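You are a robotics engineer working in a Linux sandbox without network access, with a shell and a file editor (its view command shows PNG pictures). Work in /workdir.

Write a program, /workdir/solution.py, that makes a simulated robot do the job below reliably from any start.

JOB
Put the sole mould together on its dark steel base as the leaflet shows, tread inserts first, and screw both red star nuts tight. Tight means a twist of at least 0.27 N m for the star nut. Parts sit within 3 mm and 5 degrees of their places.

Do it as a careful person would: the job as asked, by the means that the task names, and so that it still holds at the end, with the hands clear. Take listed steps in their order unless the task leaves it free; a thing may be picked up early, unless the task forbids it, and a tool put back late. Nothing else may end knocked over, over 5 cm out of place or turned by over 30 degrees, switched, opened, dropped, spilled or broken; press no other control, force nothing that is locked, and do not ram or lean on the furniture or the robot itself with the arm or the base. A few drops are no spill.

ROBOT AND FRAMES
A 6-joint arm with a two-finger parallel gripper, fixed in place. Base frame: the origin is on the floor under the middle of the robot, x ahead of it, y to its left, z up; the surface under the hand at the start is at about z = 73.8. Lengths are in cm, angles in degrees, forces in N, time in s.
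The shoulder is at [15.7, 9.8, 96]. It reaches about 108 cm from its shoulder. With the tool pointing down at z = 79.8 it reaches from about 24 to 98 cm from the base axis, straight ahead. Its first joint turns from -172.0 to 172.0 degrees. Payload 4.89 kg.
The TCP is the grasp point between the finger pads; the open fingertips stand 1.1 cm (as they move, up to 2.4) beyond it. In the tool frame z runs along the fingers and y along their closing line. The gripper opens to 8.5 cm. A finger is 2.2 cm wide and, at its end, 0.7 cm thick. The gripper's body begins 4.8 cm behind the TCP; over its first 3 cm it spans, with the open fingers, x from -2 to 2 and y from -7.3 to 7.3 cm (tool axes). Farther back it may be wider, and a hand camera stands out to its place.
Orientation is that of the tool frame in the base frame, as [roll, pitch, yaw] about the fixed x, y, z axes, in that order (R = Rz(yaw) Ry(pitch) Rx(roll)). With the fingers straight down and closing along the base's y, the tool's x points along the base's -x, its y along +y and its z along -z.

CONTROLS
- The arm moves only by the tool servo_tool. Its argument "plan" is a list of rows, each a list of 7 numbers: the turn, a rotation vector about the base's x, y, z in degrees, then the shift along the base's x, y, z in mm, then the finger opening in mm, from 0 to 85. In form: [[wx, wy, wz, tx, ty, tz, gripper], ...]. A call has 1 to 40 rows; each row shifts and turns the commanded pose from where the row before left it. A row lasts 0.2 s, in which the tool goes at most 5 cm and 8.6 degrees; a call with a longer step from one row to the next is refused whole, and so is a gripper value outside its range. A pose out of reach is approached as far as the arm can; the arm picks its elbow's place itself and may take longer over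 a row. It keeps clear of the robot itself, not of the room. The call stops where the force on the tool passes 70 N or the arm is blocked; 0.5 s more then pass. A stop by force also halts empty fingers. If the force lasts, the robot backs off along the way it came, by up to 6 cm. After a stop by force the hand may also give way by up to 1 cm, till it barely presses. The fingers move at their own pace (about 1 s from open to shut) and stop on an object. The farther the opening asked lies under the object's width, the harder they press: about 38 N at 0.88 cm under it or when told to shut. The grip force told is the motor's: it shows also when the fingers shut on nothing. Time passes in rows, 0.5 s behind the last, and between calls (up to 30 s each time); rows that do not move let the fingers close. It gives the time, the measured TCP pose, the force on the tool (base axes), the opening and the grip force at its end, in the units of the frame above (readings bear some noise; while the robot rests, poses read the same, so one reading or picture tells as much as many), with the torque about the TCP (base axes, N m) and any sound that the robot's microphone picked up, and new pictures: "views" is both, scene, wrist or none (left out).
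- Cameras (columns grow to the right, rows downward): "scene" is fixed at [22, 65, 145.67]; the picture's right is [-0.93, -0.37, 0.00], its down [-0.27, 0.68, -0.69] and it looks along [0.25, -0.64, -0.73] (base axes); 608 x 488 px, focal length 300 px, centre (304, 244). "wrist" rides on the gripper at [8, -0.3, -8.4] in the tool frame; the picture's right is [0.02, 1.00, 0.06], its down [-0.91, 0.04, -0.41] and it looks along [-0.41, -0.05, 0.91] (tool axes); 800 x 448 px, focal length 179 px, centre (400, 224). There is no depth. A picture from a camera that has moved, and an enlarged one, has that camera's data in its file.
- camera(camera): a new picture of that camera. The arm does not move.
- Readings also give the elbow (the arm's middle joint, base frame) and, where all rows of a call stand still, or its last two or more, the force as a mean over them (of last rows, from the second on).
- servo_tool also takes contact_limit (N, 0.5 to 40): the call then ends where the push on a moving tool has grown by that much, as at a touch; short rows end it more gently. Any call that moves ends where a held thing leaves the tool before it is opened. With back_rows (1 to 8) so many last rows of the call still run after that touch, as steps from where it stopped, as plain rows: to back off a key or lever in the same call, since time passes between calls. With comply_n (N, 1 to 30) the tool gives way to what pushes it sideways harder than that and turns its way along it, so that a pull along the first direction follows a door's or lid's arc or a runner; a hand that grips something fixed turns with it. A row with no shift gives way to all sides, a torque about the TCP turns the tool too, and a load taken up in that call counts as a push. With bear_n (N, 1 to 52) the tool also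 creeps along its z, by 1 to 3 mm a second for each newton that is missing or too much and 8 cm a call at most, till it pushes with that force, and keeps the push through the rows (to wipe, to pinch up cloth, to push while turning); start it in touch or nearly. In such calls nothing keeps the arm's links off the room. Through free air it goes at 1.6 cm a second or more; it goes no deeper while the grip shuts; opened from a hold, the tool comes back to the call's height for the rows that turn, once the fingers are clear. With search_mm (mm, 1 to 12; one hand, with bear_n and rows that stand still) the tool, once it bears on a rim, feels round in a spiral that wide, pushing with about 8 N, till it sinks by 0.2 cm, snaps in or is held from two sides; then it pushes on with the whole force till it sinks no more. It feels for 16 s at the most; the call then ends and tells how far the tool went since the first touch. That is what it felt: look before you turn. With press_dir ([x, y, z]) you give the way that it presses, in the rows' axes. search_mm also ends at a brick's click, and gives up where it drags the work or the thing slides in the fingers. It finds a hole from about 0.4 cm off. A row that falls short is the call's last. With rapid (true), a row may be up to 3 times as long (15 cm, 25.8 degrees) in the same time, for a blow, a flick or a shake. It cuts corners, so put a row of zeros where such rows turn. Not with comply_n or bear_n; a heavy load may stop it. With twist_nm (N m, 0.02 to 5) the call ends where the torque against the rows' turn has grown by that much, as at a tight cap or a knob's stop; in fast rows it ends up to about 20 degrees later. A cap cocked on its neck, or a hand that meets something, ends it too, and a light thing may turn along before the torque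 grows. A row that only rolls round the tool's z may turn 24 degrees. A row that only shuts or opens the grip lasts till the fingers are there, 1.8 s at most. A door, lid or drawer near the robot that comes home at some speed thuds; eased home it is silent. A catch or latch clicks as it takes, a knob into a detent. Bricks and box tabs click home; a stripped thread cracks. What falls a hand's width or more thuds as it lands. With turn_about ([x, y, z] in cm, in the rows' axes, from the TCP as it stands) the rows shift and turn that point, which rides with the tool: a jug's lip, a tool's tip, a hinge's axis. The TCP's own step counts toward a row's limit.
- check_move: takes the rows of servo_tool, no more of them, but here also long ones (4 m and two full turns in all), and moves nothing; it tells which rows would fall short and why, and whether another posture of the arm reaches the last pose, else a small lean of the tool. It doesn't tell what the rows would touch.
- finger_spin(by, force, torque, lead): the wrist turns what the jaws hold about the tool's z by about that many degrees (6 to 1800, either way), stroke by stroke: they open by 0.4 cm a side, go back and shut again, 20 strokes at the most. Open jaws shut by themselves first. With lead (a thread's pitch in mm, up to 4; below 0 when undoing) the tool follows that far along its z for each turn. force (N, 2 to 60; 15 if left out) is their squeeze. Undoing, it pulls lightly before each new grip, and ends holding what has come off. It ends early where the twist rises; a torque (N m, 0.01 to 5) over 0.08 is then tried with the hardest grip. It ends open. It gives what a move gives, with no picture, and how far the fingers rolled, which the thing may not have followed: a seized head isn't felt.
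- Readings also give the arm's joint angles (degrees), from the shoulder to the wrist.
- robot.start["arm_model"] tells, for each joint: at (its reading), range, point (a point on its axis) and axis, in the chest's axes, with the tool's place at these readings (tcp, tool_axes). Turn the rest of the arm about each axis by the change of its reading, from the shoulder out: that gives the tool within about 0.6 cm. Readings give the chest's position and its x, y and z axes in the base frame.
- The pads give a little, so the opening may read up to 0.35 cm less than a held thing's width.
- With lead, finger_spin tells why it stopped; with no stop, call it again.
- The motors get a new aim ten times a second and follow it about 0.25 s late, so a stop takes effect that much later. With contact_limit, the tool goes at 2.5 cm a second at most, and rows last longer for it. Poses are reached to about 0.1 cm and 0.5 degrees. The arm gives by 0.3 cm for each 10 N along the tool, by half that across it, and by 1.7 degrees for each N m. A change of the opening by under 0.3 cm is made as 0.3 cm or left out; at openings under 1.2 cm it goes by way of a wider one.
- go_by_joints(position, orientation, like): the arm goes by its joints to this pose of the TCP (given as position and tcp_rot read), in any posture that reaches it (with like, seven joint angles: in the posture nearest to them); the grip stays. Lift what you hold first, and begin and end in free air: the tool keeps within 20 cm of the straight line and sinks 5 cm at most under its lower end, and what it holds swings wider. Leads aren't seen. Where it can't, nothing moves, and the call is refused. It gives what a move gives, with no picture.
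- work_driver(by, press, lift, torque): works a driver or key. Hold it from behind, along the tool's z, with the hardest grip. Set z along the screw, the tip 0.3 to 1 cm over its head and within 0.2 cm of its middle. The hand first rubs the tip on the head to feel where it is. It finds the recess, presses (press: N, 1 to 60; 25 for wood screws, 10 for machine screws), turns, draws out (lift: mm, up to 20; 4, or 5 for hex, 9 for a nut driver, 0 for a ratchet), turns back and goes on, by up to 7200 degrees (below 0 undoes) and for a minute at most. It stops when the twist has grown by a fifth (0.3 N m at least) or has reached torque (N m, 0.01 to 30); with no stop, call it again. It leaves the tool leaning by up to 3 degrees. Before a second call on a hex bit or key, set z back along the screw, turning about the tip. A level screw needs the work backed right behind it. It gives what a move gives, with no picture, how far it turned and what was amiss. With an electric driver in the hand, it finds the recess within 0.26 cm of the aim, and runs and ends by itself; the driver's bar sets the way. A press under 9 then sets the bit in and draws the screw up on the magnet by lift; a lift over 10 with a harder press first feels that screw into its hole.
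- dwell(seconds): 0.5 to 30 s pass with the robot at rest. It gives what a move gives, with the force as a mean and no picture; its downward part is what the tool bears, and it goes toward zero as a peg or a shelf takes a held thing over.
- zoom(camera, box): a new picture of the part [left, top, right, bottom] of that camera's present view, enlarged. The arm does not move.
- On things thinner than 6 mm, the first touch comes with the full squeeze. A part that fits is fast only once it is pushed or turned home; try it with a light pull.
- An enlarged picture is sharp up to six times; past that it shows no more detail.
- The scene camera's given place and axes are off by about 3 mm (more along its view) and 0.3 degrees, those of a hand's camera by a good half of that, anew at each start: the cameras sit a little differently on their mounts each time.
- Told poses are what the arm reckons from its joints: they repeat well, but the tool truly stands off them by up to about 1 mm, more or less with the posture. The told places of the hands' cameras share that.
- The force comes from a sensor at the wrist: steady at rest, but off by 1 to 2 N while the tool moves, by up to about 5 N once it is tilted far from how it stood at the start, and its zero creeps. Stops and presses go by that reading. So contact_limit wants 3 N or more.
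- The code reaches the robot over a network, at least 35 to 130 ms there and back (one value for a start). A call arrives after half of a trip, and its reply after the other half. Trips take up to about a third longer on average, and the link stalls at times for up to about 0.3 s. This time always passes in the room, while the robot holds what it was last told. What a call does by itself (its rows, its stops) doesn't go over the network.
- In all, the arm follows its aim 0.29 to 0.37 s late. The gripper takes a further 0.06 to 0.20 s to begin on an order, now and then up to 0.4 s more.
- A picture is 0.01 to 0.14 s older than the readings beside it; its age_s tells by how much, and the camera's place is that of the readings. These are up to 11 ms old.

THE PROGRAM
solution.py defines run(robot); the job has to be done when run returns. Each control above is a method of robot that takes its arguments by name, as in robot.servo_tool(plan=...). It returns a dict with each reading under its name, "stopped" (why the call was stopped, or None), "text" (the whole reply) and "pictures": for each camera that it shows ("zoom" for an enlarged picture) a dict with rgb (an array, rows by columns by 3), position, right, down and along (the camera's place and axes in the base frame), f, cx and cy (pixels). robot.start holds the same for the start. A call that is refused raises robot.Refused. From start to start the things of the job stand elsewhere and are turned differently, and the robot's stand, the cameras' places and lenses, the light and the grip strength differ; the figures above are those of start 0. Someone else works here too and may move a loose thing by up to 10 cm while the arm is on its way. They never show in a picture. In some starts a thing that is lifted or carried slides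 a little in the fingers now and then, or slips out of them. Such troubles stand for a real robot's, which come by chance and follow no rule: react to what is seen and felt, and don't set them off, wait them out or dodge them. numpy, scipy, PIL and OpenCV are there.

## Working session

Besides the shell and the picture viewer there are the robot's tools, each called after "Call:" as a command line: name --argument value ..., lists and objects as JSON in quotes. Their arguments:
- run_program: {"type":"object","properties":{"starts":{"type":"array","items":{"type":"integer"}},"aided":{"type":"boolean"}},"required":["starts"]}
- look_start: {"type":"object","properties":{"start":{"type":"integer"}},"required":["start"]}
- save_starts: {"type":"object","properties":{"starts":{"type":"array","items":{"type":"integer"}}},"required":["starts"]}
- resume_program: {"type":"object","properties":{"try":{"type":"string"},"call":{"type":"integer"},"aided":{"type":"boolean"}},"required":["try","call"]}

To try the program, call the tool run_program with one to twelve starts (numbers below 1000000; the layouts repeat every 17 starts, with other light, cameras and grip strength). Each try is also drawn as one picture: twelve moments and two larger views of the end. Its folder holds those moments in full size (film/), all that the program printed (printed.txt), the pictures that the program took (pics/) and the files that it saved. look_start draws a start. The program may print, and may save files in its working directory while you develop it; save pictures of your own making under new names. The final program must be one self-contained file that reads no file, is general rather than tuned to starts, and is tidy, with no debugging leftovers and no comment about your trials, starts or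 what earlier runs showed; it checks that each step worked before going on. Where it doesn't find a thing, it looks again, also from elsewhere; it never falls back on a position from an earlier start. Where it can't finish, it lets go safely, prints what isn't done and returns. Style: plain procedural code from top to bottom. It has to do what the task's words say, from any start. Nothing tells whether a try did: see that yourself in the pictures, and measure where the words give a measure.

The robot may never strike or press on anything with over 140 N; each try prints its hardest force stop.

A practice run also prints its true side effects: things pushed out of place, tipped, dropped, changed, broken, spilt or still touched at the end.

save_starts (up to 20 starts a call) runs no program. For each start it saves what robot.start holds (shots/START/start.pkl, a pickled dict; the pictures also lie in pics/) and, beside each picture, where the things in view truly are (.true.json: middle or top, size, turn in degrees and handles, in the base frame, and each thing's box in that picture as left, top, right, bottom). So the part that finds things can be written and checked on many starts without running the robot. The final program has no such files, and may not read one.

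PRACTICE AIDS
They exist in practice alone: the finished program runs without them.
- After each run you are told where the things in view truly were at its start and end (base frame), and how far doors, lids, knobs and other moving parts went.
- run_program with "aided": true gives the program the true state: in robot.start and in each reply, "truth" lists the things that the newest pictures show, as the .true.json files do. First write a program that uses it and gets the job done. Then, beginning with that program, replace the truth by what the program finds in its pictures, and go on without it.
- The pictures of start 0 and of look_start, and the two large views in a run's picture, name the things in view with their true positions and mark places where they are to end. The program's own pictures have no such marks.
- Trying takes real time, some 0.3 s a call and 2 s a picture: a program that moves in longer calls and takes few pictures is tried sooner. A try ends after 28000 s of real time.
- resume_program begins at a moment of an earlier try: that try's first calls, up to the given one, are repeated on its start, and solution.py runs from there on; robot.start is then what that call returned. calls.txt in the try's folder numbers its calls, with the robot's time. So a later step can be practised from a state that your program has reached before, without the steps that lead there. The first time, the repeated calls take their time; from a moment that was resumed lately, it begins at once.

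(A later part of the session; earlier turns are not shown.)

View /workdir/pics/a.png

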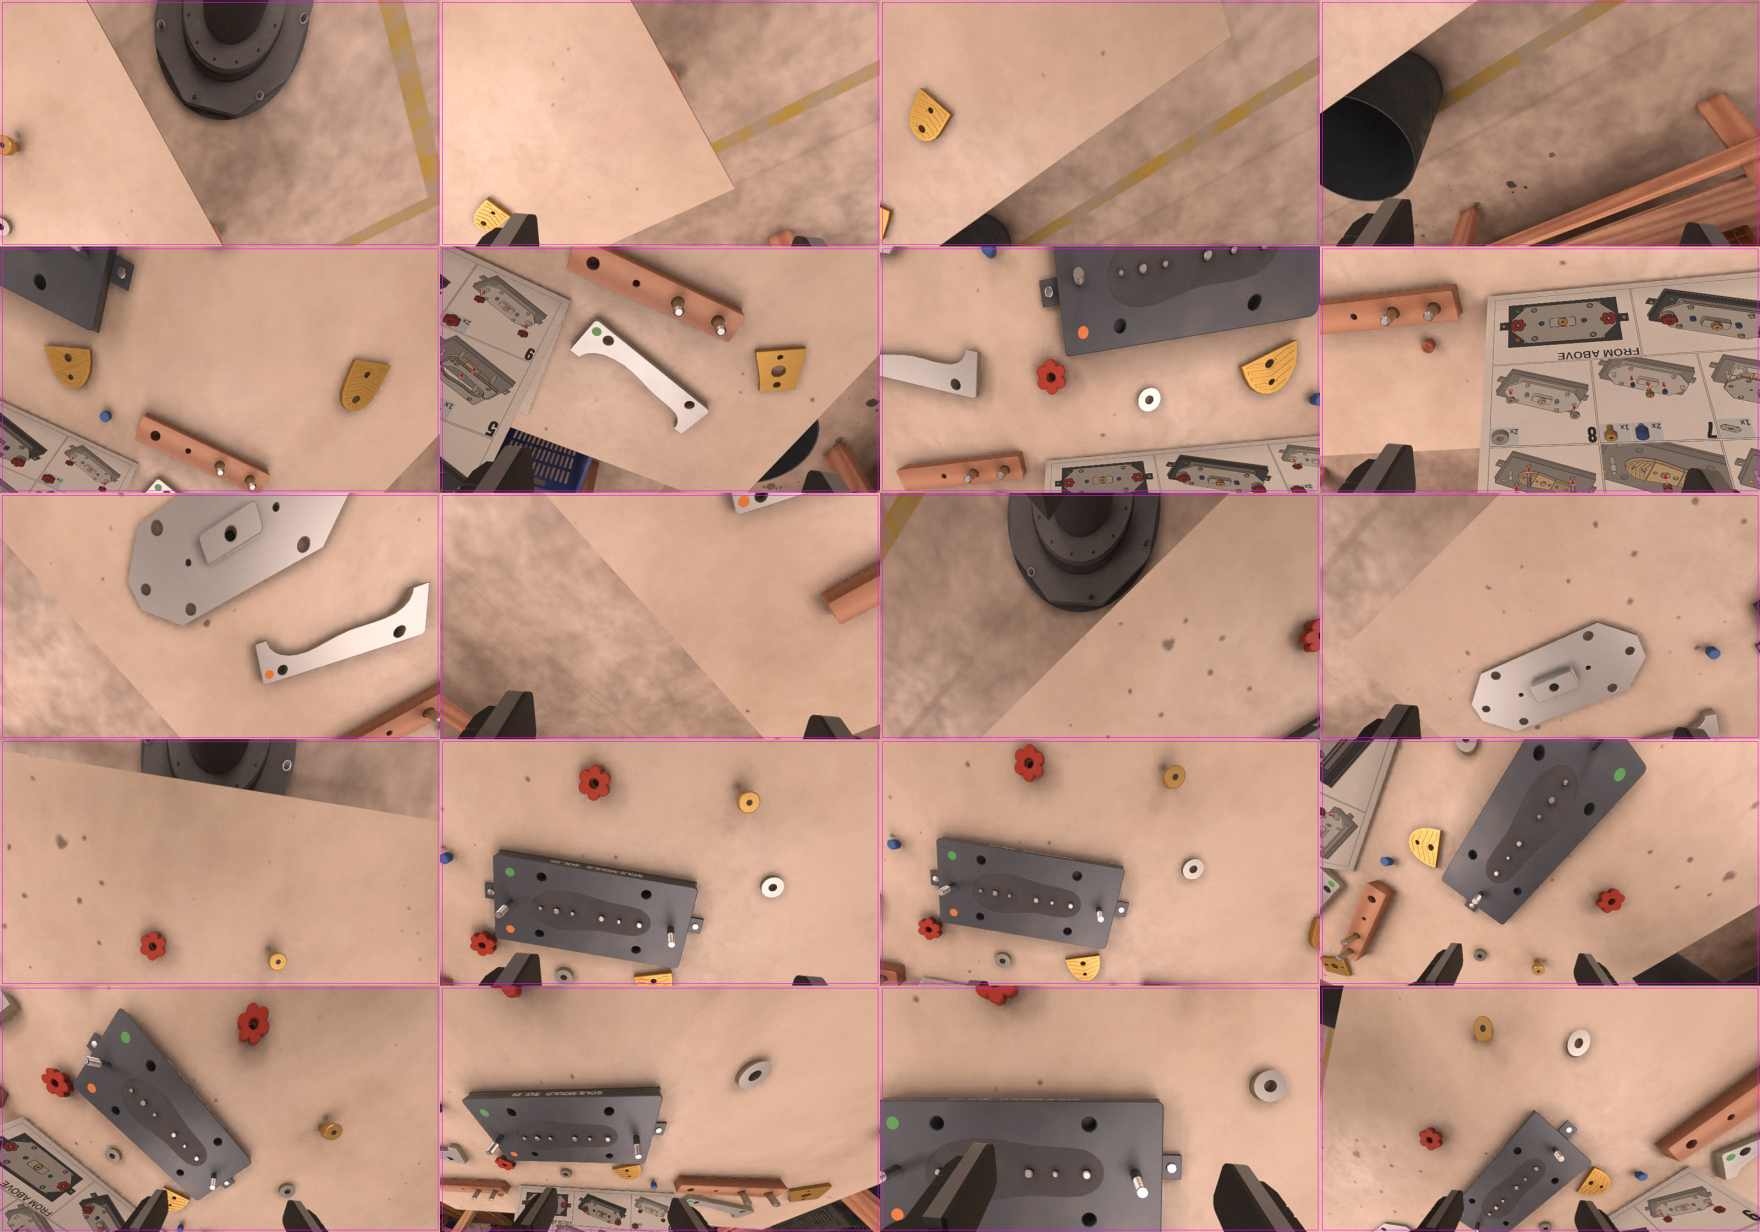

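```bash
cd /workdir && ls && wc -l src/*.py dev/*.py && cat src/00_head.py src/10_parts.py
```

```text
dev
mont.py
pics
runs
shots
solution.py
src
start0
  105 src/00_head.py
  111 src/10_parts.py
   70 src/20_arm.py
  230 src/30_eye.py
   18 dev/cal1.py
   17 dev/cal2.py
   14 dev/cal3.py
   35 dev/cal4.py
   16 dev/cal5.py
   25 dev/cal6.py
   34 dev/mo.py
   25 dev/off.py
    5 dev/t1.py
   56 dev/vt.py
  761 total
"""Assemble the sole mould on its base and tighten both star nuts.

Lengths are in mm, angles in degrees and forces in N. A pose is a 4 x 4 matrix in
the robot's base frame. Parts are found by matching their edges in pictures of the
wrist camera, which is first calibrated on the mould's base.
"""
from itertools import product
from types import SimpleNamespace as Record

import cv2
import numpy as np
from scipy import ndimage
from scipy.spatial.transform import Rotation


class Trouble(Exception):
    """A step did not work out."""


# ---------------------------------------------------------------- geometry

UP = np.array([0.0, 0.0, 1.0])


def pose(x=0.0, y=0.0, z=0.0, yaw=0.0, pitch=0.0, roll=0.0):
    T = np.eye(4)
    T[:3, :3] = Rotation.from_euler("ZYX", [yaw, pitch, roll], degrees=True).as_matrix()
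    T[:3, 3] = x, y, z
    return T


def nudge(step):
    """The pose made of a shift and a rotation vector."""
    T = pose(*step[:3])
    T[:3, :3] = Rotation.from_rotvec(step[3:], degrees=True).as_matrix()
    return T


def inverse(T):
    return np.linalg.inv(T)


def apply(T, points):
    return np.asarray(points, float) @ T[:3, :3].T + T[:3, 3]


def raised(T, height):
    T = T.copy()
    T[2, 3] += height
    return T


def turn_between(A, B):
    return Rotation.from_matrix(B[:3, :3] @ A[:3, :3].T).as_rotvec(degrees=True)


def length(v):
    return np.linalg.norm(v, axis=-1)


def unit(v):
    return v / (length(v)[..., None] + 1e-12)


def wrap(angle, period=360):
    return (angle + period / 2) % period - period / 2


def heading(v):
    return np.degrees(np.arctan2(v[1], v[0]))


def tilt_of(T):
    return np.degrees(np.arccos(np.clip(T[2, 2], -1, 1)))


def at_height(points, z):
    return np.c_[points, np.full(len(points), float(z))]


def circle(radius, x=0.0, y=0.0, n=36):
    a = np.arange(n) * 2 * np.pi / n
    return np.c_[x + radius * np.cos(a), y + radius * np.sin(a)]


def oblong(x, y, cut=0.5):
    """A rectangle with these half sizes and with its corners cut off."""
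    half = np.array([(x, cut - y), (x, y - cut), (x - cut, y), (cut - x, y)], float)
    return np.vstack([half, -half])


def resample(outline, n):
    """n evenly spaced points on a closed outline, and its direction at each."""
    sides = np.roll(outline, -1, 0) - outline
    ends = np.cumsum(length(sides))
    along = (np.arange(n) + 0.5) * ends[-1] / n
    i = np.searchsorted(ends, along)
    return outline[i] + sides[i] + unit(sides[i]) * (along - ends[i])[:, None], unit(sides[i])


def corners(box):
    """The corners of a box that is given by its ranges along x, y and z."""
    return np.array(list(product(*box)), float)


# ---------------------------------------------------------------- the things

def shape(tiers, rings=(), colour=None, period=360, two_sided=False, rests=("up", "over")):
    """A thing's model.

    tiers are prisms (outline, bottom, top, chamfer); rings are holes or marks
    (x, y, z, radius, goes through). The thing looks the same after a turn by period
    about its z (0: after any turn) and, if two_sided, also upside down.
    """
    solids = []
    for outline, low, high, chamfer in tiers:
        outline = np.array(outline, float)
        if cv2.contourArea(outline.astype(np.float32), oriented=True) < 0:
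            outline = outline[::-1]
        corner = outline.min(0) - 2
        mask = np.zeros(((outline.max(0) + 2 - corner) * 5).astype(int)[::-1], np.uint8)
        cv2.fillPoly(mask, [((outline - corner) * 5).round().astype(np.int32)], 1)
        perimeter = cv2.arcLength(outline.astype(np.float32), True)
        rim = resample(outline, int(5.5 * perimeter ** 0.5))
        solids.append(Record(outline=outline, low=low, high=high, chamfer=chamfer, rim=rim,
                             corner=corner, mask=cv2.erode(mask, None, iterations=2)))
    body = solids[0]
    area = cv2.moments(body.outline.astype(np.float32))
    middle = np.array([area["m10"] / area["m00"], area["m01"] / area["m00"], (body.low + body.high) / 2])
    return Record(middle=middle, radius=length(body.outline - middle[:2]).max(), tiers=solids, rings=rings, colour=colour, period=period, rests=rests,
                  two_sided=two_sided, height=max(t.high for t in solids))


HEEL = [(-26.9, 21), (-41.5, 21.5), (-54, 21.2), (-64.4, 19.7), (-72.2, 16.2), (-77.6, 11.5),
        (-80.5, 6), (-81.4, 0), (-80.7, -5.4), (-78.1, -10.5), (-73, -15.5), (-65.8, -19.3),
        (-55.6, -21), (-41.6, -21.7), (-26.9, -22.4)]
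WAIST = [(-25.1, 21.2), (-13.9, 20.8), (0.4, 22.8), (12.9, 25.3), (24.9, 27.9), (33.2, 29),
         (33.2, -29.2), (21.5, -29.1), (5.7, -27.2), (-6.7, -24.9), (-18, -23.6), (-25.1, -22.9)]
TOE = [(35, 29.3), (48.5, 28.8), (59.2, 26.5), (67.9, 22.3), (75.5, 16.8), (80.1, 10.3),
       (81.9, 3.4), (81, -4.1), (78, -10), (70.2, -17.9), (60.8, -23.2), (47.5, -26.9), (35, -28.6)]
ORANGE = [(-97.9, 1.1), (-97.9, 51.8), (-96.6, 54.5), (-94, 55.5), (94, 55.5), (96.6, 54.5),
          (97.9, 51.8), (97.9, 1.1), (83.1, 1.1), (82.4, 10), (77.1, 17.8), (69.7, 23.8),
          (60.2, 28.4), (49, 30.8), (36.9, 31.5), (24.6, 29.9), (0.2, 24.9), (-13.2, 23),
          (-40.5, 23.4), (-53.7, 23.2), (-65.2, 21.8), (-73.7, 18), (-79.8, 12.8), (-82.4, 8),
          (-83.1, 1.1)]
GREEN = [(-97.9, -1.1), (-97.9, -51.8), (-96.6, -54.5), (-94, -55.5), (94, -55.5), (96.6, -54.5),
         (97.9, -51.8), (97.9, -1.1), (82.6, -1.1), (82.1, -4.4), (78.1, -12.2), (71.3, -19.1),
         (61.4, -24.8), (47.8, -28.5), (33.7, -30.3), (19.8, -30.6), (-19.1, -25), (-31.5, -24.1),
         (-56, -22.9), (-67, -21.1), (-74.9, -17), (-80.5, -11.6), (-82.6, -7.5), (-83.2, -1.1)]
STAR = [(13 * np.cos(a) + 7 * np.cos(a + b), 13 * np.sin(a) + 7 * np.sin(a + b))
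        for a in np.radians(range(0, 360, 60)) for b in np.radians(np.arange(-98, 98, 19.6))]
PIN_PLACES = [(-70, 44), (70, 44), (-70, -44), (70, -44)]
STUD_PLACES = [(-111, 0), (111, 0)]
VENT_PLACES = [(-52, 0), (52, 0)]
DOWELS = [(-68, 4), (-40, 2.8), (-16, 4), (24, 2.8), (46, 4), (68, 2.8)]
BASE_HEIGHT = 24

SHAPES = {
    "base": shape([(oblong(135, 65, 3), -BASE_HEIGHT, 0, 1)]
                  + [(circle(r, x, n=12), 0, 7, 1.2) for x, r in DOWELS]
                  + [(circle(5, *p, n=18), 0, 40, 1) for p in STUD_PLACES]
                  + [(oblong(12, 12) + (x, 0), -BASE_HEIGHT, -18, 2) for x in (-146, 146)],
                  [(*p, -1, 6.3, False) for p in PIN_PLACES]
                  + [(112, y, 0.2, 6, False) for y in (-44, 44)], rests=("up",)),
    "rack": shape([(oblong(100, 18, 2), 0, 26, 0.8)],
                  [(25, 0, 25.5, 3.8, False), (75, 0, 25.5, 6.8, False)], rests=("up",)),
    "heel insert": shape([(HEEL, 0, 8.7, 0.4)],
                         [(-68, 0, 8.4, 4.7, True), (-40, 0, 8.4, 3.5, True)], "brass"),
    "waist insert": shape([(WAIST, 0, 9, 0.4)],
                          [(-16, 0, 8.7, 4.7, True), (4, 0, 8.7, 8.7, True),
                           (24, 0, 8.7, 3.5, True)], "brass"),
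    "toe insert": shape([(TOE, 0, 8.7, 0.4)],
                        [(46, 0, 8.4, 4.7, True), (68, 0, 8.4, 3.5, True)], "brass"),
    "size slug": shape([(circle(8), 0, 13, 0.6)], [], "copper", 0, rests=("up", "over", "side")),
    "guide pin": shape([(circle(6), 2.5, 50, 2.5), (circle(4), 0, 2.5, 0)],
                       [(0, 0, 50, 3.5, False)], None, 0, True, ("up", "side")),
    "orange wall": shape([(ORANGE, 0, 14, 0.5)],
                         [(-70, 44, 13.7, 7, True), (70, 44, 13.7, 7, True),
                          (88, 44, 14.1, 6, False)], "steel"),
    "green wall": shape([(GREEN, 0, 14, 0.5)],
                        [(-70, -44, 13.7, 7, True), (70, -44, 13.7, 7, True),
                         (88, -44, 14.1, 6, False)], "steel"),
    "top plate": shape([(oblong(127.2, 56, 39), 0, 8, 0.5), (oblong(31.5, 14, 3), 8, 24, 0.8)],
                       [(*p, 7.6, 6.9, True) for p in PIN_PLACES]
                       + [(*p, 7.6, 6.2, True) for p in STUD_PLACES]
                       + [(*p, 7.6, 3.5, True) for p in VENT_PLACES]
                       + [(0, 0, 23.4, 6.4, False)], "steel", 180, rests=("up",)),
    "vent pin": shape([(circle(7), 8, 20, 1.2), (circle(3, n=18), 0, 8, 0)],
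                      [(0, 0, 20, 5.8, False)], "blue", 0, rests=("up", "over", "side")),
    "sprue bush": shape([(circle(12), 22, 32, 1), (circle(6), 0, 22, 0)],
                        [(0, 0, 32, 3.5, False)], "brass", 0, rests=("up", "over", "side")),
    "collar": shape([(circle(14), 0, 9, 0.2)], [(0, 0, 8.8, 5.7, True)], "steel", 0, True, ("up",)),
    "star nut": shape([(STAR, 9, 21, 1), (circle(9), 0, 9, 0)], [(0, 0, 20.5, 5.9, False)],
                      "red", 60),
}


def make_thing(kind, T):
    return Record(kind=kind, shape=SHAPES[kind], pose=T, score=0.0, seen=0, placed=False)


def put(thing, T, **changes):
    """A copy of the thing at another pose."""
    return Record(**{**vars(thing), "pose": T, **changes})


def centre(thing):
    return apply(thing.pose, thing.shape.middle)


def within(tier, points):
    """Which points, in the thing's own frame, lie inside the tier's outline."""
    cell = np.clip((points[..., :2] - tier.corner) * 5, 0, np.array(tier.mask.shape[::-1]) - 1)
    return tier.mask[cell[..., 1].astype(int), cell[..., 0].astype(int)] > 0
```

```bash
cd /workdir && cat src/20_arm.py src/30_eye.py dev/off.py solution.py
```

```text
# ---------------------------------------------------------------- the arm

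AXIS = np.array([60.0, 0.0])    # where the first joint stands
DOWN = pose(pitch=180)          # fingers straight down, camera on the robot's side

arm = Record(robot=None, reply=None, at=None, aim=None, grip=85.0)


def note(reply):
    arm.reply = reply
    arm.at = pose(*np.multiply(reply["position"], 10), *reply["tcp_rot"][::-1])
    return reply


def tool(x, y, z, yaw=0.0, lean=0.0, roll=0.0):
    """A tool pose; lean turns it about the fingers' closing line."""
    return pose(x, y, z, yaw, lean, roll) @ DOWN


def first_joint(T):
    wrist = apply(T, [0, 0, -242])[:2] - AXIS
    return heading(wrist) - np.degrees(np.arcsin(min(1, 134 / length(wrist))))


def coordinates(T):
    """The arguments of tool() for a pose, with the yaw in the wrist's range."""
    yaw, lean, roll = Rotation.from_matrix((T @ DOWN)[:3, :3]).as_euler("ZYX", degrees=True)
    middle = first_joint(T)
    return np.r_[T[:3, 3], middle + wrap(yaw - middle), lean, roll]


def rows_to(goal, step):
    """The servo rows from the present aim to a pose, and the aim after each."""
    a, b = coordinates(arm.aim), coordinates(goal)
    n = int(max(length((b - a)[:3]) / step, length((b - a)[3:]) / 7.5)) + 1
    aims = [tool(*c) for c in np.linspace(a, b, n + 1)]
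    rows = [np.r_[turn_between(A, B), B[:3, 3] - A[:3, 3], arm.grip].tolist()
            for A, B in zip(aims, aims[1:])]
    return rows, aims[1:]


def move(goal, step=30.0, **options):
    """Go straight to a pose, step mm a row. False if something stopped the tool."""
    rows, aims = rows_to(goal, step)
    for i in range(0, len(rows), 40):
        if note(arm.robot.servo_tool(plan=rows[i:i + 40], **options))["stopped"]:
            arm.aim = arm.at.copy()
            return False
    arm.aim = aims[-1]
    return True


def opening():
    return 10 * arm.reply["gripper_width"]


def fingertip(width):
    """How far the fingertips stand beyond the TCP at this opening."""
    return np.sqrt(55 ** 2 - (width / 2 - 6.2) ** 2) - 31.2


def finger_boxes(width):
    """Boxes round both fingers, in the tool frame."""
    half, tip = width / 2, fingertip(width)
    boxes = [((-11, 11), (half, half + 7.5), (tip - 38, tip)),
             ((-9, 9), (half + 2, half + 12), (tip - 38, tip - 17)),
             ((-14, 14), (half + 2, half + 24), (tip - 52, tip - 38))]
    return boxes + [(x, (-y[1], -y[0]), z) for x, y, z in boxes]


# ---------------------------------------------------------------- seeing

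eye = Record(mount=None, f=None, size=None, error=np.eye(4))
RESTING = (5, 5, 1.0, 0.1, 0.1, 5)    # how far each coordinate of a fitted pose may stray
LOOSE = (3, 3, 3, 10, 10, 10)


def camera_pose(picture):
    T = np.eye(4)
    axes = np.transpose([picture[k] for k in ("right", "down", "along")])
    T[:3, :3] = Rotation.from_matrix(axes).as_matrix()
    T[:3, 3] = np.multiply(picture["position"], 10)
    return T


def lens(view):
    """The calibrated pose of the camera that took a view."""
    return view.told @ eye.error


def project(view, points):
    q = apply(inverse(lens(view)), points)
    return q[:, :2] / np.maximum(q[:, 2:], 1) * view.f + view.centre


def sample(image, pixels):
    pixels = pixels.astype(np.float32).reshape(len(pixels), -1, 2)
    return cv2.remap(image, pixels, None, cv2.INTER_LINEAR)


def make_view(picture):
    """A picture with its camera, its grain, and a mask of what the hand leaves free."""
    view = Record(rgb=picture["rgb"], told=camera_pose(picture), f=picture["f"], tool=arm.at,
                  centre=np.array([picture["cx"], picture["cy"]]) - 0.5)
    free = np.full(view.rgb.shape[:2], 255, np.uint8)
    for box in finger_boxes(opening()):
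        hull = cv2.convexHull(project(view, apply(arm.at, corners(box))).astype(np.int32))
        cv2.fillConvexPoly(free, hull, 0)
    view.free = cv2.erode(free, None, iterations=4, borderValue=0)
    slope = ndimage.gaussian_filter(view.rgb.astype(np.float32), (1.3, 0.8, 0), (0, 1, 0))
    view.grain = max(0.5, float(np.median(length(slope[::3, ::3]))))
    return view


def look(points):
    """An enlarged wrist picture that takes in these points."""
    q = apply(inverse(arm.at @ eye.mount), points)
    pixels = np.clip(q[:, :2] / np.maximum(q[:, 2:], 1) * eye.f + eye.size / 2, 0, eye.size)
    half = eye.size / 2 * np.clip((np.ptp(pixels, axis=0) / eye.size).max(), 1 / 6, 1)
    middle = np.clip((pixels.min(0) + pixels.max(0)) / 2, half, eye.size - half)
    box = np.r_[middle - half, middle + half].round().astype(int).tolist()
    return make_view(arm.robot.zoom(camera="wrist", box=box)["pictures"]["zoom"])


def in_view(view, points):
    return sample(view.free, project(view, points))[:, 0] == 255


def hidden(points, origin, things):
    """Which of the points the things hide from a camera at origin."""
    result = np.zeros(len(points), bool)
    for thing in things:
        into = inverse(thing.pose)
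        p = apply(into, points)
        ray = unit(apply(into, origin) - p) + 1e-9
        for tier in thing.shape.tiers:
            a = (np.r_[tier.outline.min(0), tier.low] - p) / ray
            b = (np.r_[tier.outline.max(0), tier.high - tier.chamfer] - p) / ray
            near, far = np.maximum(np.minimum(a, b).max(1), 0.8), np.maximum(a, b).min(1)
            hit = np.flatnonzero(near < far)
            if len(hit):
                along = np.linspace(near[hit], far[hit], 9)[..., None]
                result[hit] |= within(tier, p[hit] + along * ray[hit]).any(0)
    return result


def model_edges(thing, view, others=()):
    """Points on the thing's edges that the view should show, and their directions."""
    origin = lens(view)[:3, 3]
    e = apply(inverse(thing.pose), origin)
    edges = []
    for tier in thing.shape.tiers:
        p, t = tier.rim
        out = np.c_[t[:, 1], -t[:, 0]]
        side = ((e[:2] - p) * out).sum(1)
        facing = side > 0
        bevel = facing | (side + e[2] - tier.high > 0)
        for keep, rim, z in ((bevel, p, tier.high - tier.chamfer),
                             (~bevel & (e[2] > tier.high), p - out * tier.chamfer, tier.high),
                             (facing | (e[2] < tier.low), p, tier.low)):
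            edges.append(np.c_[at_height(rim, z), at_height(t, 0)][keep])
        for i in np.flatnonzero(facing != np.roll(facing, 1)):
            x, y = p[i] if abs(side[i]) < abs(side[i - 1]) else p[i - 1]
            edges += [[(x, y, z, 0, 0, 1)]
                      for z in np.arange(tier.low + 1, tier.high - tier.chamfer - 0.5, 1.5)]
    for x, y, z, radius, through in thing.shape.rings:
        if e[2] > z or through and e[2] < 0:
            p, t = resample(circle(radius, x, y), 24)
            edges.append(np.c_[at_height(p, z if e[2] > z else 0.3), at_height(t, 0)])
    edges = np.vstack(edges)
    points = apply(thing.pose, edges[:, :3])
    keep = in_view(view, points) & ~hidden(points, origin, [thing, *others])
    return points[keep], edges[keep, 3:] @ thing.pose[:3, :3].T


def nearest_edges(view, points, directions, span):
    """Search span mm to both sides of each model edge for the picture's edge.

    Gives the offsets in mm, the way in which each is measured, and which were found.
    """
    camera = lens(view)
    q = apply(inverse(camera), points)
    pixels = project(view, points)
    along = unit(project(view, points + 0.1 * directions) - pixels)
    across = np.c_[along[:, 1], -along[:, 0]]
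    way = np.c_[across, -(across * q[:, :2]).sum(1) / q[:, 2]] * view.f / q[:, 2:]
    scale = length(way)
    width = np.maximum(span * scale, 1.5)[:, None]
    steps = np.arange(-int(width.max()) - 3, int(width.max()) + 3.1, 0.5)
    line = pixels[:, None] + steps[:, None] * across[:, None]
    profile = np.mean([sample(view.rgb, line + k * along[:, None]) for k in (-1.5, 0, 1.5)], 0)
    slope = 2 * length(ndimage.gaussian_filter1d(profile, 1.6, axis=1, order=1))
    peak = (slope >= np.roll(slope, 1, 1)) & (slope > np.roll(slope, -1, 1))
    peak &= (slope > 2.5 * view.grain) & (abs(steps) <= width) & (sample(view.free, line) > 0)
    merit = peak * np.minimum(slope, 12 * view.grain) ** 0.5 * np.exp(-(steps / width) ** 2)
    k, i = merit.argmax(1), np.arange(len(points))
    a, b, c = slope[i, k - 1], slope[i, k], slope[i, k + 1]
    offset = steps[k] + 0.25 * np.clip((a - c) / (a - 2 * b + c - 1e-9), -1, 1)
    return offset / scale, unit(way) @ camera[:3, :3].T, merit[i, k] > 0


def fit(thing, views, stray, others=(), span=2.5, calibrate=False):
    """The thing at the pose where its edges fit the views best.

    Its score is the share of the edges that were found there. With calibrate, the
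    camera's place on the hand is fitted as well.
    """
    thing = put(thing, thing.pose, score=0.0, seen=0)
    stray = np.r_[stray, (2, 2, 2, 0.3, 0.3, 0.3) if calibrate else ()]
    total = np.zeros(len(stray))
    for reach in np.r_[span, np.geomspace(span, 0.6, 5)]:
        middle = centre(thing)
        rows, offsets, found = [], [], []
        for view in views:
            points, directions = model_edges(thing, view, others)
            if len(points) < 8:
                continue
            offset, way, ok = nearest_edges(view, points, directions, reach)
            row = [way, np.radians(np.cross(points - middle, way))]
            if calibrate:
                local = way @ lens(view)[:3, :3]
                row += [-local, -np.radians(np.cross(apply(inverse(lens(view)), points), local))]
            rows.append(np.hstack(row))
            offsets.append(offset)
            found.append(ok)
        if not rows:
            return put(thing, thing.pose, score=0.0, seen=0)
        rows, offsets, found = np.vstack(rows), np.hstack(offsets), np.hstack(found)
        step = np.zeros(len(stray))
        for softness in (0.7, 0.4, 0.25, 0.25):
            weight = found / (1 + ((offsets - rows @ step) / (softness * reach)) ** 2)
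            step = np.linalg.solve(rows.T * weight @ rows + np.diag(stray ** -2.0),
                                   rows.T @ (weight * offsets) - total * stray ** -2.0)
        total += step
        thing.pose = pose(*middle) @ nudge(step[:6]) @ pose(*-middle) @ thing.pose
        if calibrate:
            eye.error = eye.error @ nudge(step[6:])
        thing.score = np.mean(found & (abs(offsets - rows @ step) < 0.5))
        thing.seen = len(found)
    return thing


def top_view(view, image, z, low, size):
    """An image of the view, mapped onto the level plane z at 1 mm a pixel."""
    square = np.array([(0, 0), (100, 0), (100, 100), (0, 100)]) + lens(view)[:2, 3]
    mapping = cv2.getPerspectiveTransform(project(view, at_height(square, z)).astype(np.float32),
                                          (square - low).astype(np.float32))
    return cv2.warpPerspective(image, mapping, size)


def edge_maps(views, z, low, high):
    """For each of 12 directions, a map of the edges on the level plane z."""
    size = tuple((high - low).astype(int).tolist())
    x, y = np.meshgrid(*(np.arange(n, dtype=np.float32) for n in size), sparse=True)
    nearest = np.full(size[::-1], np.inf, np.float32)
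    field = np.zeros(size[::-1], np.complex64)
    for view in views:
        foot = (lens(view)[:3, 3] - np.r_[low, z]).astype(np.float32)
        distance = (x - foot[0]) ** 2 + (y - foot[1]) ** 2 + foot[2] ** 2
        take = (cv2.erode(top_view(view, view.free, z, low, size), None) == 255) & (distance < nearest)
        smooth = cv2.GaussianBlur(view.rgb, (0, 0), max(0.8, 0.5 * view.f / foot[2]))
        flat = top_view(view, smooth, z, low, size)
        slope = cv2.Sobel(flat, cv2.CV_32F, 1, 0)[take] + 1j * cv2.Sobel(flat, cv2.CV_32F, 0, 1)[take]
        field[take] = (slope ** 2).sum(1) / (8 * view.grain) ** 2
        nearest[take] = distance[take]
    strength = np.clip(np.sqrt(abs(field)) - 1.5, 0, 4.4)
    field /= abs(field) + 1e-6
    maps = []
    for k in range(12):
        agreement = np.clip(3 * (field * complex(np.exp(-2j * np.pi * k / 12))).real - 1.7, 0, 1)
        maps.append(cv2.dilate((strength * agreement + 0.5).astype(np.uint8), np.ones((2, 2))))
    return maps


def match(maps, points, directions, yaws, count):
    """The best places (x, y, yaw) of a flat edge pattern in the edge maps."""
    chosen = np.linspace(0, len(points) - 1, min(len(points), 63)).astype(int)
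    points = points[chosen] @ (1, 1j)
    normals = np.angle(directions[chosen] @ (1j, -1), deg=True)
    rim = int(abs(points).max()) + 2
    rows, columns = maps[0].shape[0] // 2, maps[0].shape[1] // 2
    phases = {(k, i, j): np.pad(m, rim)[i::2, j::2].copy()
              for (k, m), i, j in product(enumerate(maps), (0, 1), (0, 1))}
    best, best_yaw = np.zeros((rows, columns), np.uint8), np.zeros((rows, columns))
    for yaw in yaws:
        total = np.zeros_like(best)
        turned = np.round(points * np.exp(1j * np.radians(yaw))) + rim * (1 + 1j)
        for p, k in zip(turned, np.round((normals + yaw) / 15).astype(int) % 12):
            (top, i), (left, j) = divmod(int(p.imag), 2), divmod(int(p.real), 2)
            total += phases[k, i, j][top:top + rows, left:left + columns]
        best_yaw[total > best] = yaw
        np.maximum(best, total, out=best)
    places = []
    while len(places) < count and best.max() > 1.6 * len(points):
        row, column = np.unravel_index(best.argmax(), best.shape)
        places.append((2 * column - 0.5, 2 * row - 0.5, best_yaw[row, column], best.max() / 4 / len(points)))
        cv2.circle(best, (int(column), int(row)), 4, 0, -1)
    return places


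import glob,pickle,time,sys,os
os.environ['OPENBLAS_NUM_THREADS']='1'
for f in sorted(glob.glob('/workdir/src/*.py')): exec(compile(open(f).read(),f,'exec'))
np.set_printoptions(suppress=True,precision=2,linewidth=170)
NAMES={'toe tread insert':'toe insert','waist tread insert':'waist insert','heel tread insert':'heel insert','copper size slug':'size slug','green dotted mould wall':'green wall','orange dotted mould wall':'orange wall','mould top plate':'top plate','clamp collar':'collar','mould leaflet':'leaflet'}
def load(s):
    L=pickle.load(open(glob.glob(f'/workdir/runs/00[89]_start{s}/log.pkl')[0],'rb')); V={}; T=[]; eye.error=np.eye(4)
    for v in L:
        for t in v['truth'] or []:
            t['kind']=NAMES.get(t['name'],t['name']); t['c']=np.array(t['centre'])*10
            if not any(u['kind']==t['kind'] and length(u['c']-t['c'])<10 for u in T): T.append(t)
        if 'rgb' in v:
            arm.at=v['at']; arm.reply={'gripper_width':v['width']}; V.setdefault(v['name'],[]).append(make_view(v))
    return V,T
def save(n,im): cv2.imwrite('/workdir/pics/'+n+'.png',np.ascontiguousarray(im[...,::-1]))
def draw(view,things,others=()):
    im=view.rgb.copy()
    for t in things:
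        P=model_edges(t,view,others)[0]
        if len(P):
            for u in project(view,P): cv2.circle(im,tuple(np.round(u*16).astype(int)),12,(0,255,0),-1,cv2.LINE_AA,4)
    im[cv2.morphologyEx(view.free,cv2.MORPH_GRADIENT,np.ones((2,2)))>0]=(255,0,255)
    return im
def tile(ims,n):
    ims=ims+[0*ims[0]]*(-len(ims)%n); return np.vstack([np.hstack(ims[i:i+n]) for i in range(0,len(ims),n)])
"""Assemble the sole mould on its base and tighten both star nuts.

Lengths are in mm, angles in degrees and forces in N. A pose is a 4 x 4 matrix in
the robot's base frame. Parts are found by matching their edges in pictures of the
wrist camera, which is first calibrated on the mould's base.
"""
from itertools import product
from types import SimpleNamespace as Record

import cv2
import numpy as np
from scipy import ndimage
from scipy.spatial.transform import Rotation


class Trouble(Exception):
    """A step did not work out."""


# ---------------------------------------------------------------- geometry

UP = np.array([0.0, 0.0, 1.0])


def pose(x=0.0, y=0.0, z=0.0, yaw=0.0, pitch=0.0, roll=0.0):
    T = np.eye(4)
    T[:3, :3] = Rotation.from_euler("ZYX", [yaw, pitch, roll], degrees=True).as_matrix()
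    T[:3, 3] = x, y, z
    return T


def nudge(step):
    """The pose made of a shift and a rotation vector."""
    T = pose(*step[:3])
    T[:3, :3] = Rotation.from_rotvec(step[3:], degrees=True).as_matrix()
    return T


def inverse(T):
    return np.linalg.inv(T)


def apply(T, points):
    return np.asarray(points, float) @ T[:3, :3].T + T[:3, 3]


def raised(T, height):
    T = T.copy()
    T[2, 3] += height
    return T


def turn_between(A, B):
    return Rotation.from_matrix(B[:3, :3] @ A[:3, :3].T).as_rotvec(degrees=True)


def length(v):
    return np.linalg.norm(v, axis=-1)


def unit(v):
    return v / (length(v)[..., None] + 1e-12)


def wrap(angle, period=360):
    return (angle + period / 2) % period - period / 2


def heading(v):
    return np.degrees(np.arctan2(v[1], v[0]))


def tilt_of(T):
    return np.degrees(np.arccos(np.clip(T[2, 2], -1, 1)))


def at_height(points, z):
    return np.c_[points, np.full(len(points), float(z))]


def circle(radius, x=0.0, y=0.0, n=36):
    a = np.arange(n) * 2 * np.pi / n
    return np.c_[x + radius * np.cos(a), y + radius * np.sin(a)]


def oblong(x, y, cut=0.5):
    """A rectangle with these half sizes and with its corners cut off."""
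    half = np.array([(x, cut - y), (x, y - cut), (x - cut, y), (cut - x, y)], float)
    return np.vstack([half, -half])


# ---------------------------------------------------------------- the arm

AXIS = np.array([60.0, 0.0])    # where the first joint stands
DOWN = pose(pitch=180)          # fingers straight down, camera on the robot's side

arm = Record(robot=None, reply=None, at=None, aim=None, grip=85.0)


def note(reply):
    arm.reply = reply
    arm.at = pose(*np.multiply(reply["position"], 10), *reply["tcp_rot"][::-1])
    return reply


def tool(x, y, z, yaw=0.0, lean=0.0, roll=0.0):
    """A tool pose; lean turns it about the fingers' closing line."""
    return pose(x, y, z, yaw, lean, roll) @ DOWN


def first_joint(T):
    wrist = apply(T, [0, 0, -242])[:2] - AXIS
    return heading(wrist) - np.degrees(np.arcsin(min(1, 134 / length(wrist))))


def coordinates(T):
    """The arguments of tool() for a pose, with the yaw in the wrist's range."""
    yaw, lean, roll = Rotation.from_matrix((T @ DOWN)[:3, :3]).as_euler("ZYX", degrees=True)
    middle = first_joint(T)
    return np.r_[T[:3, 3], middle + wrap(yaw - middle), lean, roll]


def rows_to(goal, step):
    """The servo rows from the present aim to a pose, and the aim after each."""
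    a, b = coordinates(arm.aim), coordinates(goal)
    n = int(max(length((b - a)[:3]) / step, length((b - a)[3:]) / 7.5)) + 1
    aims = [tool(*c) for c in np.linspace(a, b, n + 1)]
    rows = [np.r_[turn_between(A, B), B[:3, 3] - A[:3, 3], arm.grip].tolist()
            for A, B in zip(aims, aims[1:])]
    return rows, aims[1:]


def move(goal, step=30.0, **options):
    """Go straight to a pose, step mm a row. False if something stopped the tool."""
    rows, aims = rows_to(goal, step)
    for i in range(0, len(rows), 40):
        if note(arm.robot.servo_tool(plan=rows[i:i + 40], **options))["stopped"]:
            arm.aim = arm.at.copy()
            return False
    arm.aim = aims[-1]
    return True


import pickle
LOG=[]
eye=Record()
def look(points,name):
    q=apply(inverse(arm.at@eye.mount),points); uv=q[:,:2]/np.maximum(q[:,2:],1)*eye.f+[400,224]
    lo,hi=np.clip(uv.min(0),0,[800,448]),np.clip(uv.max(0),0,[800,448]); size=np.array([800,448])
    half=size/2*np.clip(((hi-lo)/size).max(),1/6,1); mid=np.clip((lo+hi)/2,half,size-half)
    r=arm.robot.zoom(camera='wrist',box=np.r_[mid-half,mid+half].round().astype(int).tolist())
    v=dict(r['pictures']['zoom'],name=name,at=arm.at,joints=arm.reply['joint angles'],width=arm.reply['gripper_width']*10,truth=r.get('truth'))
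    LOG.append(v)
def run(robot):
    arm.robot=robot; note(robot.start); arm.aim=arm.at.copy()
    w=robot.start['pictures']['wrist']; C=np.eye(4); C[:3]=np.array([w['right'],w['down'],w['along'],np.array(w['position'])*10]).T
    eye.mount=inverse(arm.at)@C; eye.f=w['f']
    for b,r,lean in [(50,460,0),(48,770,-8),(16,770,-8),(-16,770,-8),(-48,770,-8),(-50,460,0),(0,460,0)]:
        F=pose(*AXIS,738,b)
        move(F@tool(r,0,330,0,lean),45)
        for r0,r1 in ([(220,460),(420,660)] if r<500 else [(600,850),(810,1060)]):
            look(apply(F,[(r0,0,0),(r1,0,0),((r0+r1)/2,290,0),((r0+r1)/2,-290,0)]),'survey')
    B=np.array([620,0,762])
    move(tool(620,0,1050)); look(at_height(oblong(130,260),0)+B,'first')
    for yaw,lean,z in [(120,0,150),(40,0,150),(-10,-25,130),(-10,20,150),(-60,0,150),(-150,0,150)]:
        move(tool(*(B+[0,0,z]),yaw,lean)); look(at_height(oblong(90,170),0)+B,'cal')
    LOG.append(dict(name='start',truth=robot.start.get('truth')))
    pickle.dump(LOG,open('log.pkl','wb'))
```

```bash
cd /workdir && sed -i "s/{'gripper_width':v\['width'\]}/{'gripper_width':v['width']\/10}/" dev/off.py && ls pics | head -80 && ls runs && cat dev/t1.py && python dev/t1.py
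```

```text
a.png
b.png
m1.png
m2.png
m3.png
002_start0
004_start0
005_start0
006_start0
007_start0
008_start0
008_start1
008_start2
008_start3
008_start4
008_start5
008_start6
008_start7
008_start8
009_start10
009_start11
009_start12
009_start13
009_start14
009_start15
009_start16
009_start9
from off import *
V,T=load(12)
print([t for t in T if t['kind'] not in SHAPES],len(T))
print([round(v.grain,2) for v in V['survey']])
save('a',cv2.resize(tile([draw(v,[]) for v in V['survey']+V['first']+V['cal'][:5]],4),None,fx=.55,fy=.55,interpolation=cv2.INTER_AREA))
[] 16
[0.97, 0.89, 0.91, 1.04, 0.92, 1.05, 0.98, 1.02, 0.96, 0.91, 0.91, 0.87, 0.82, 0.88]
```

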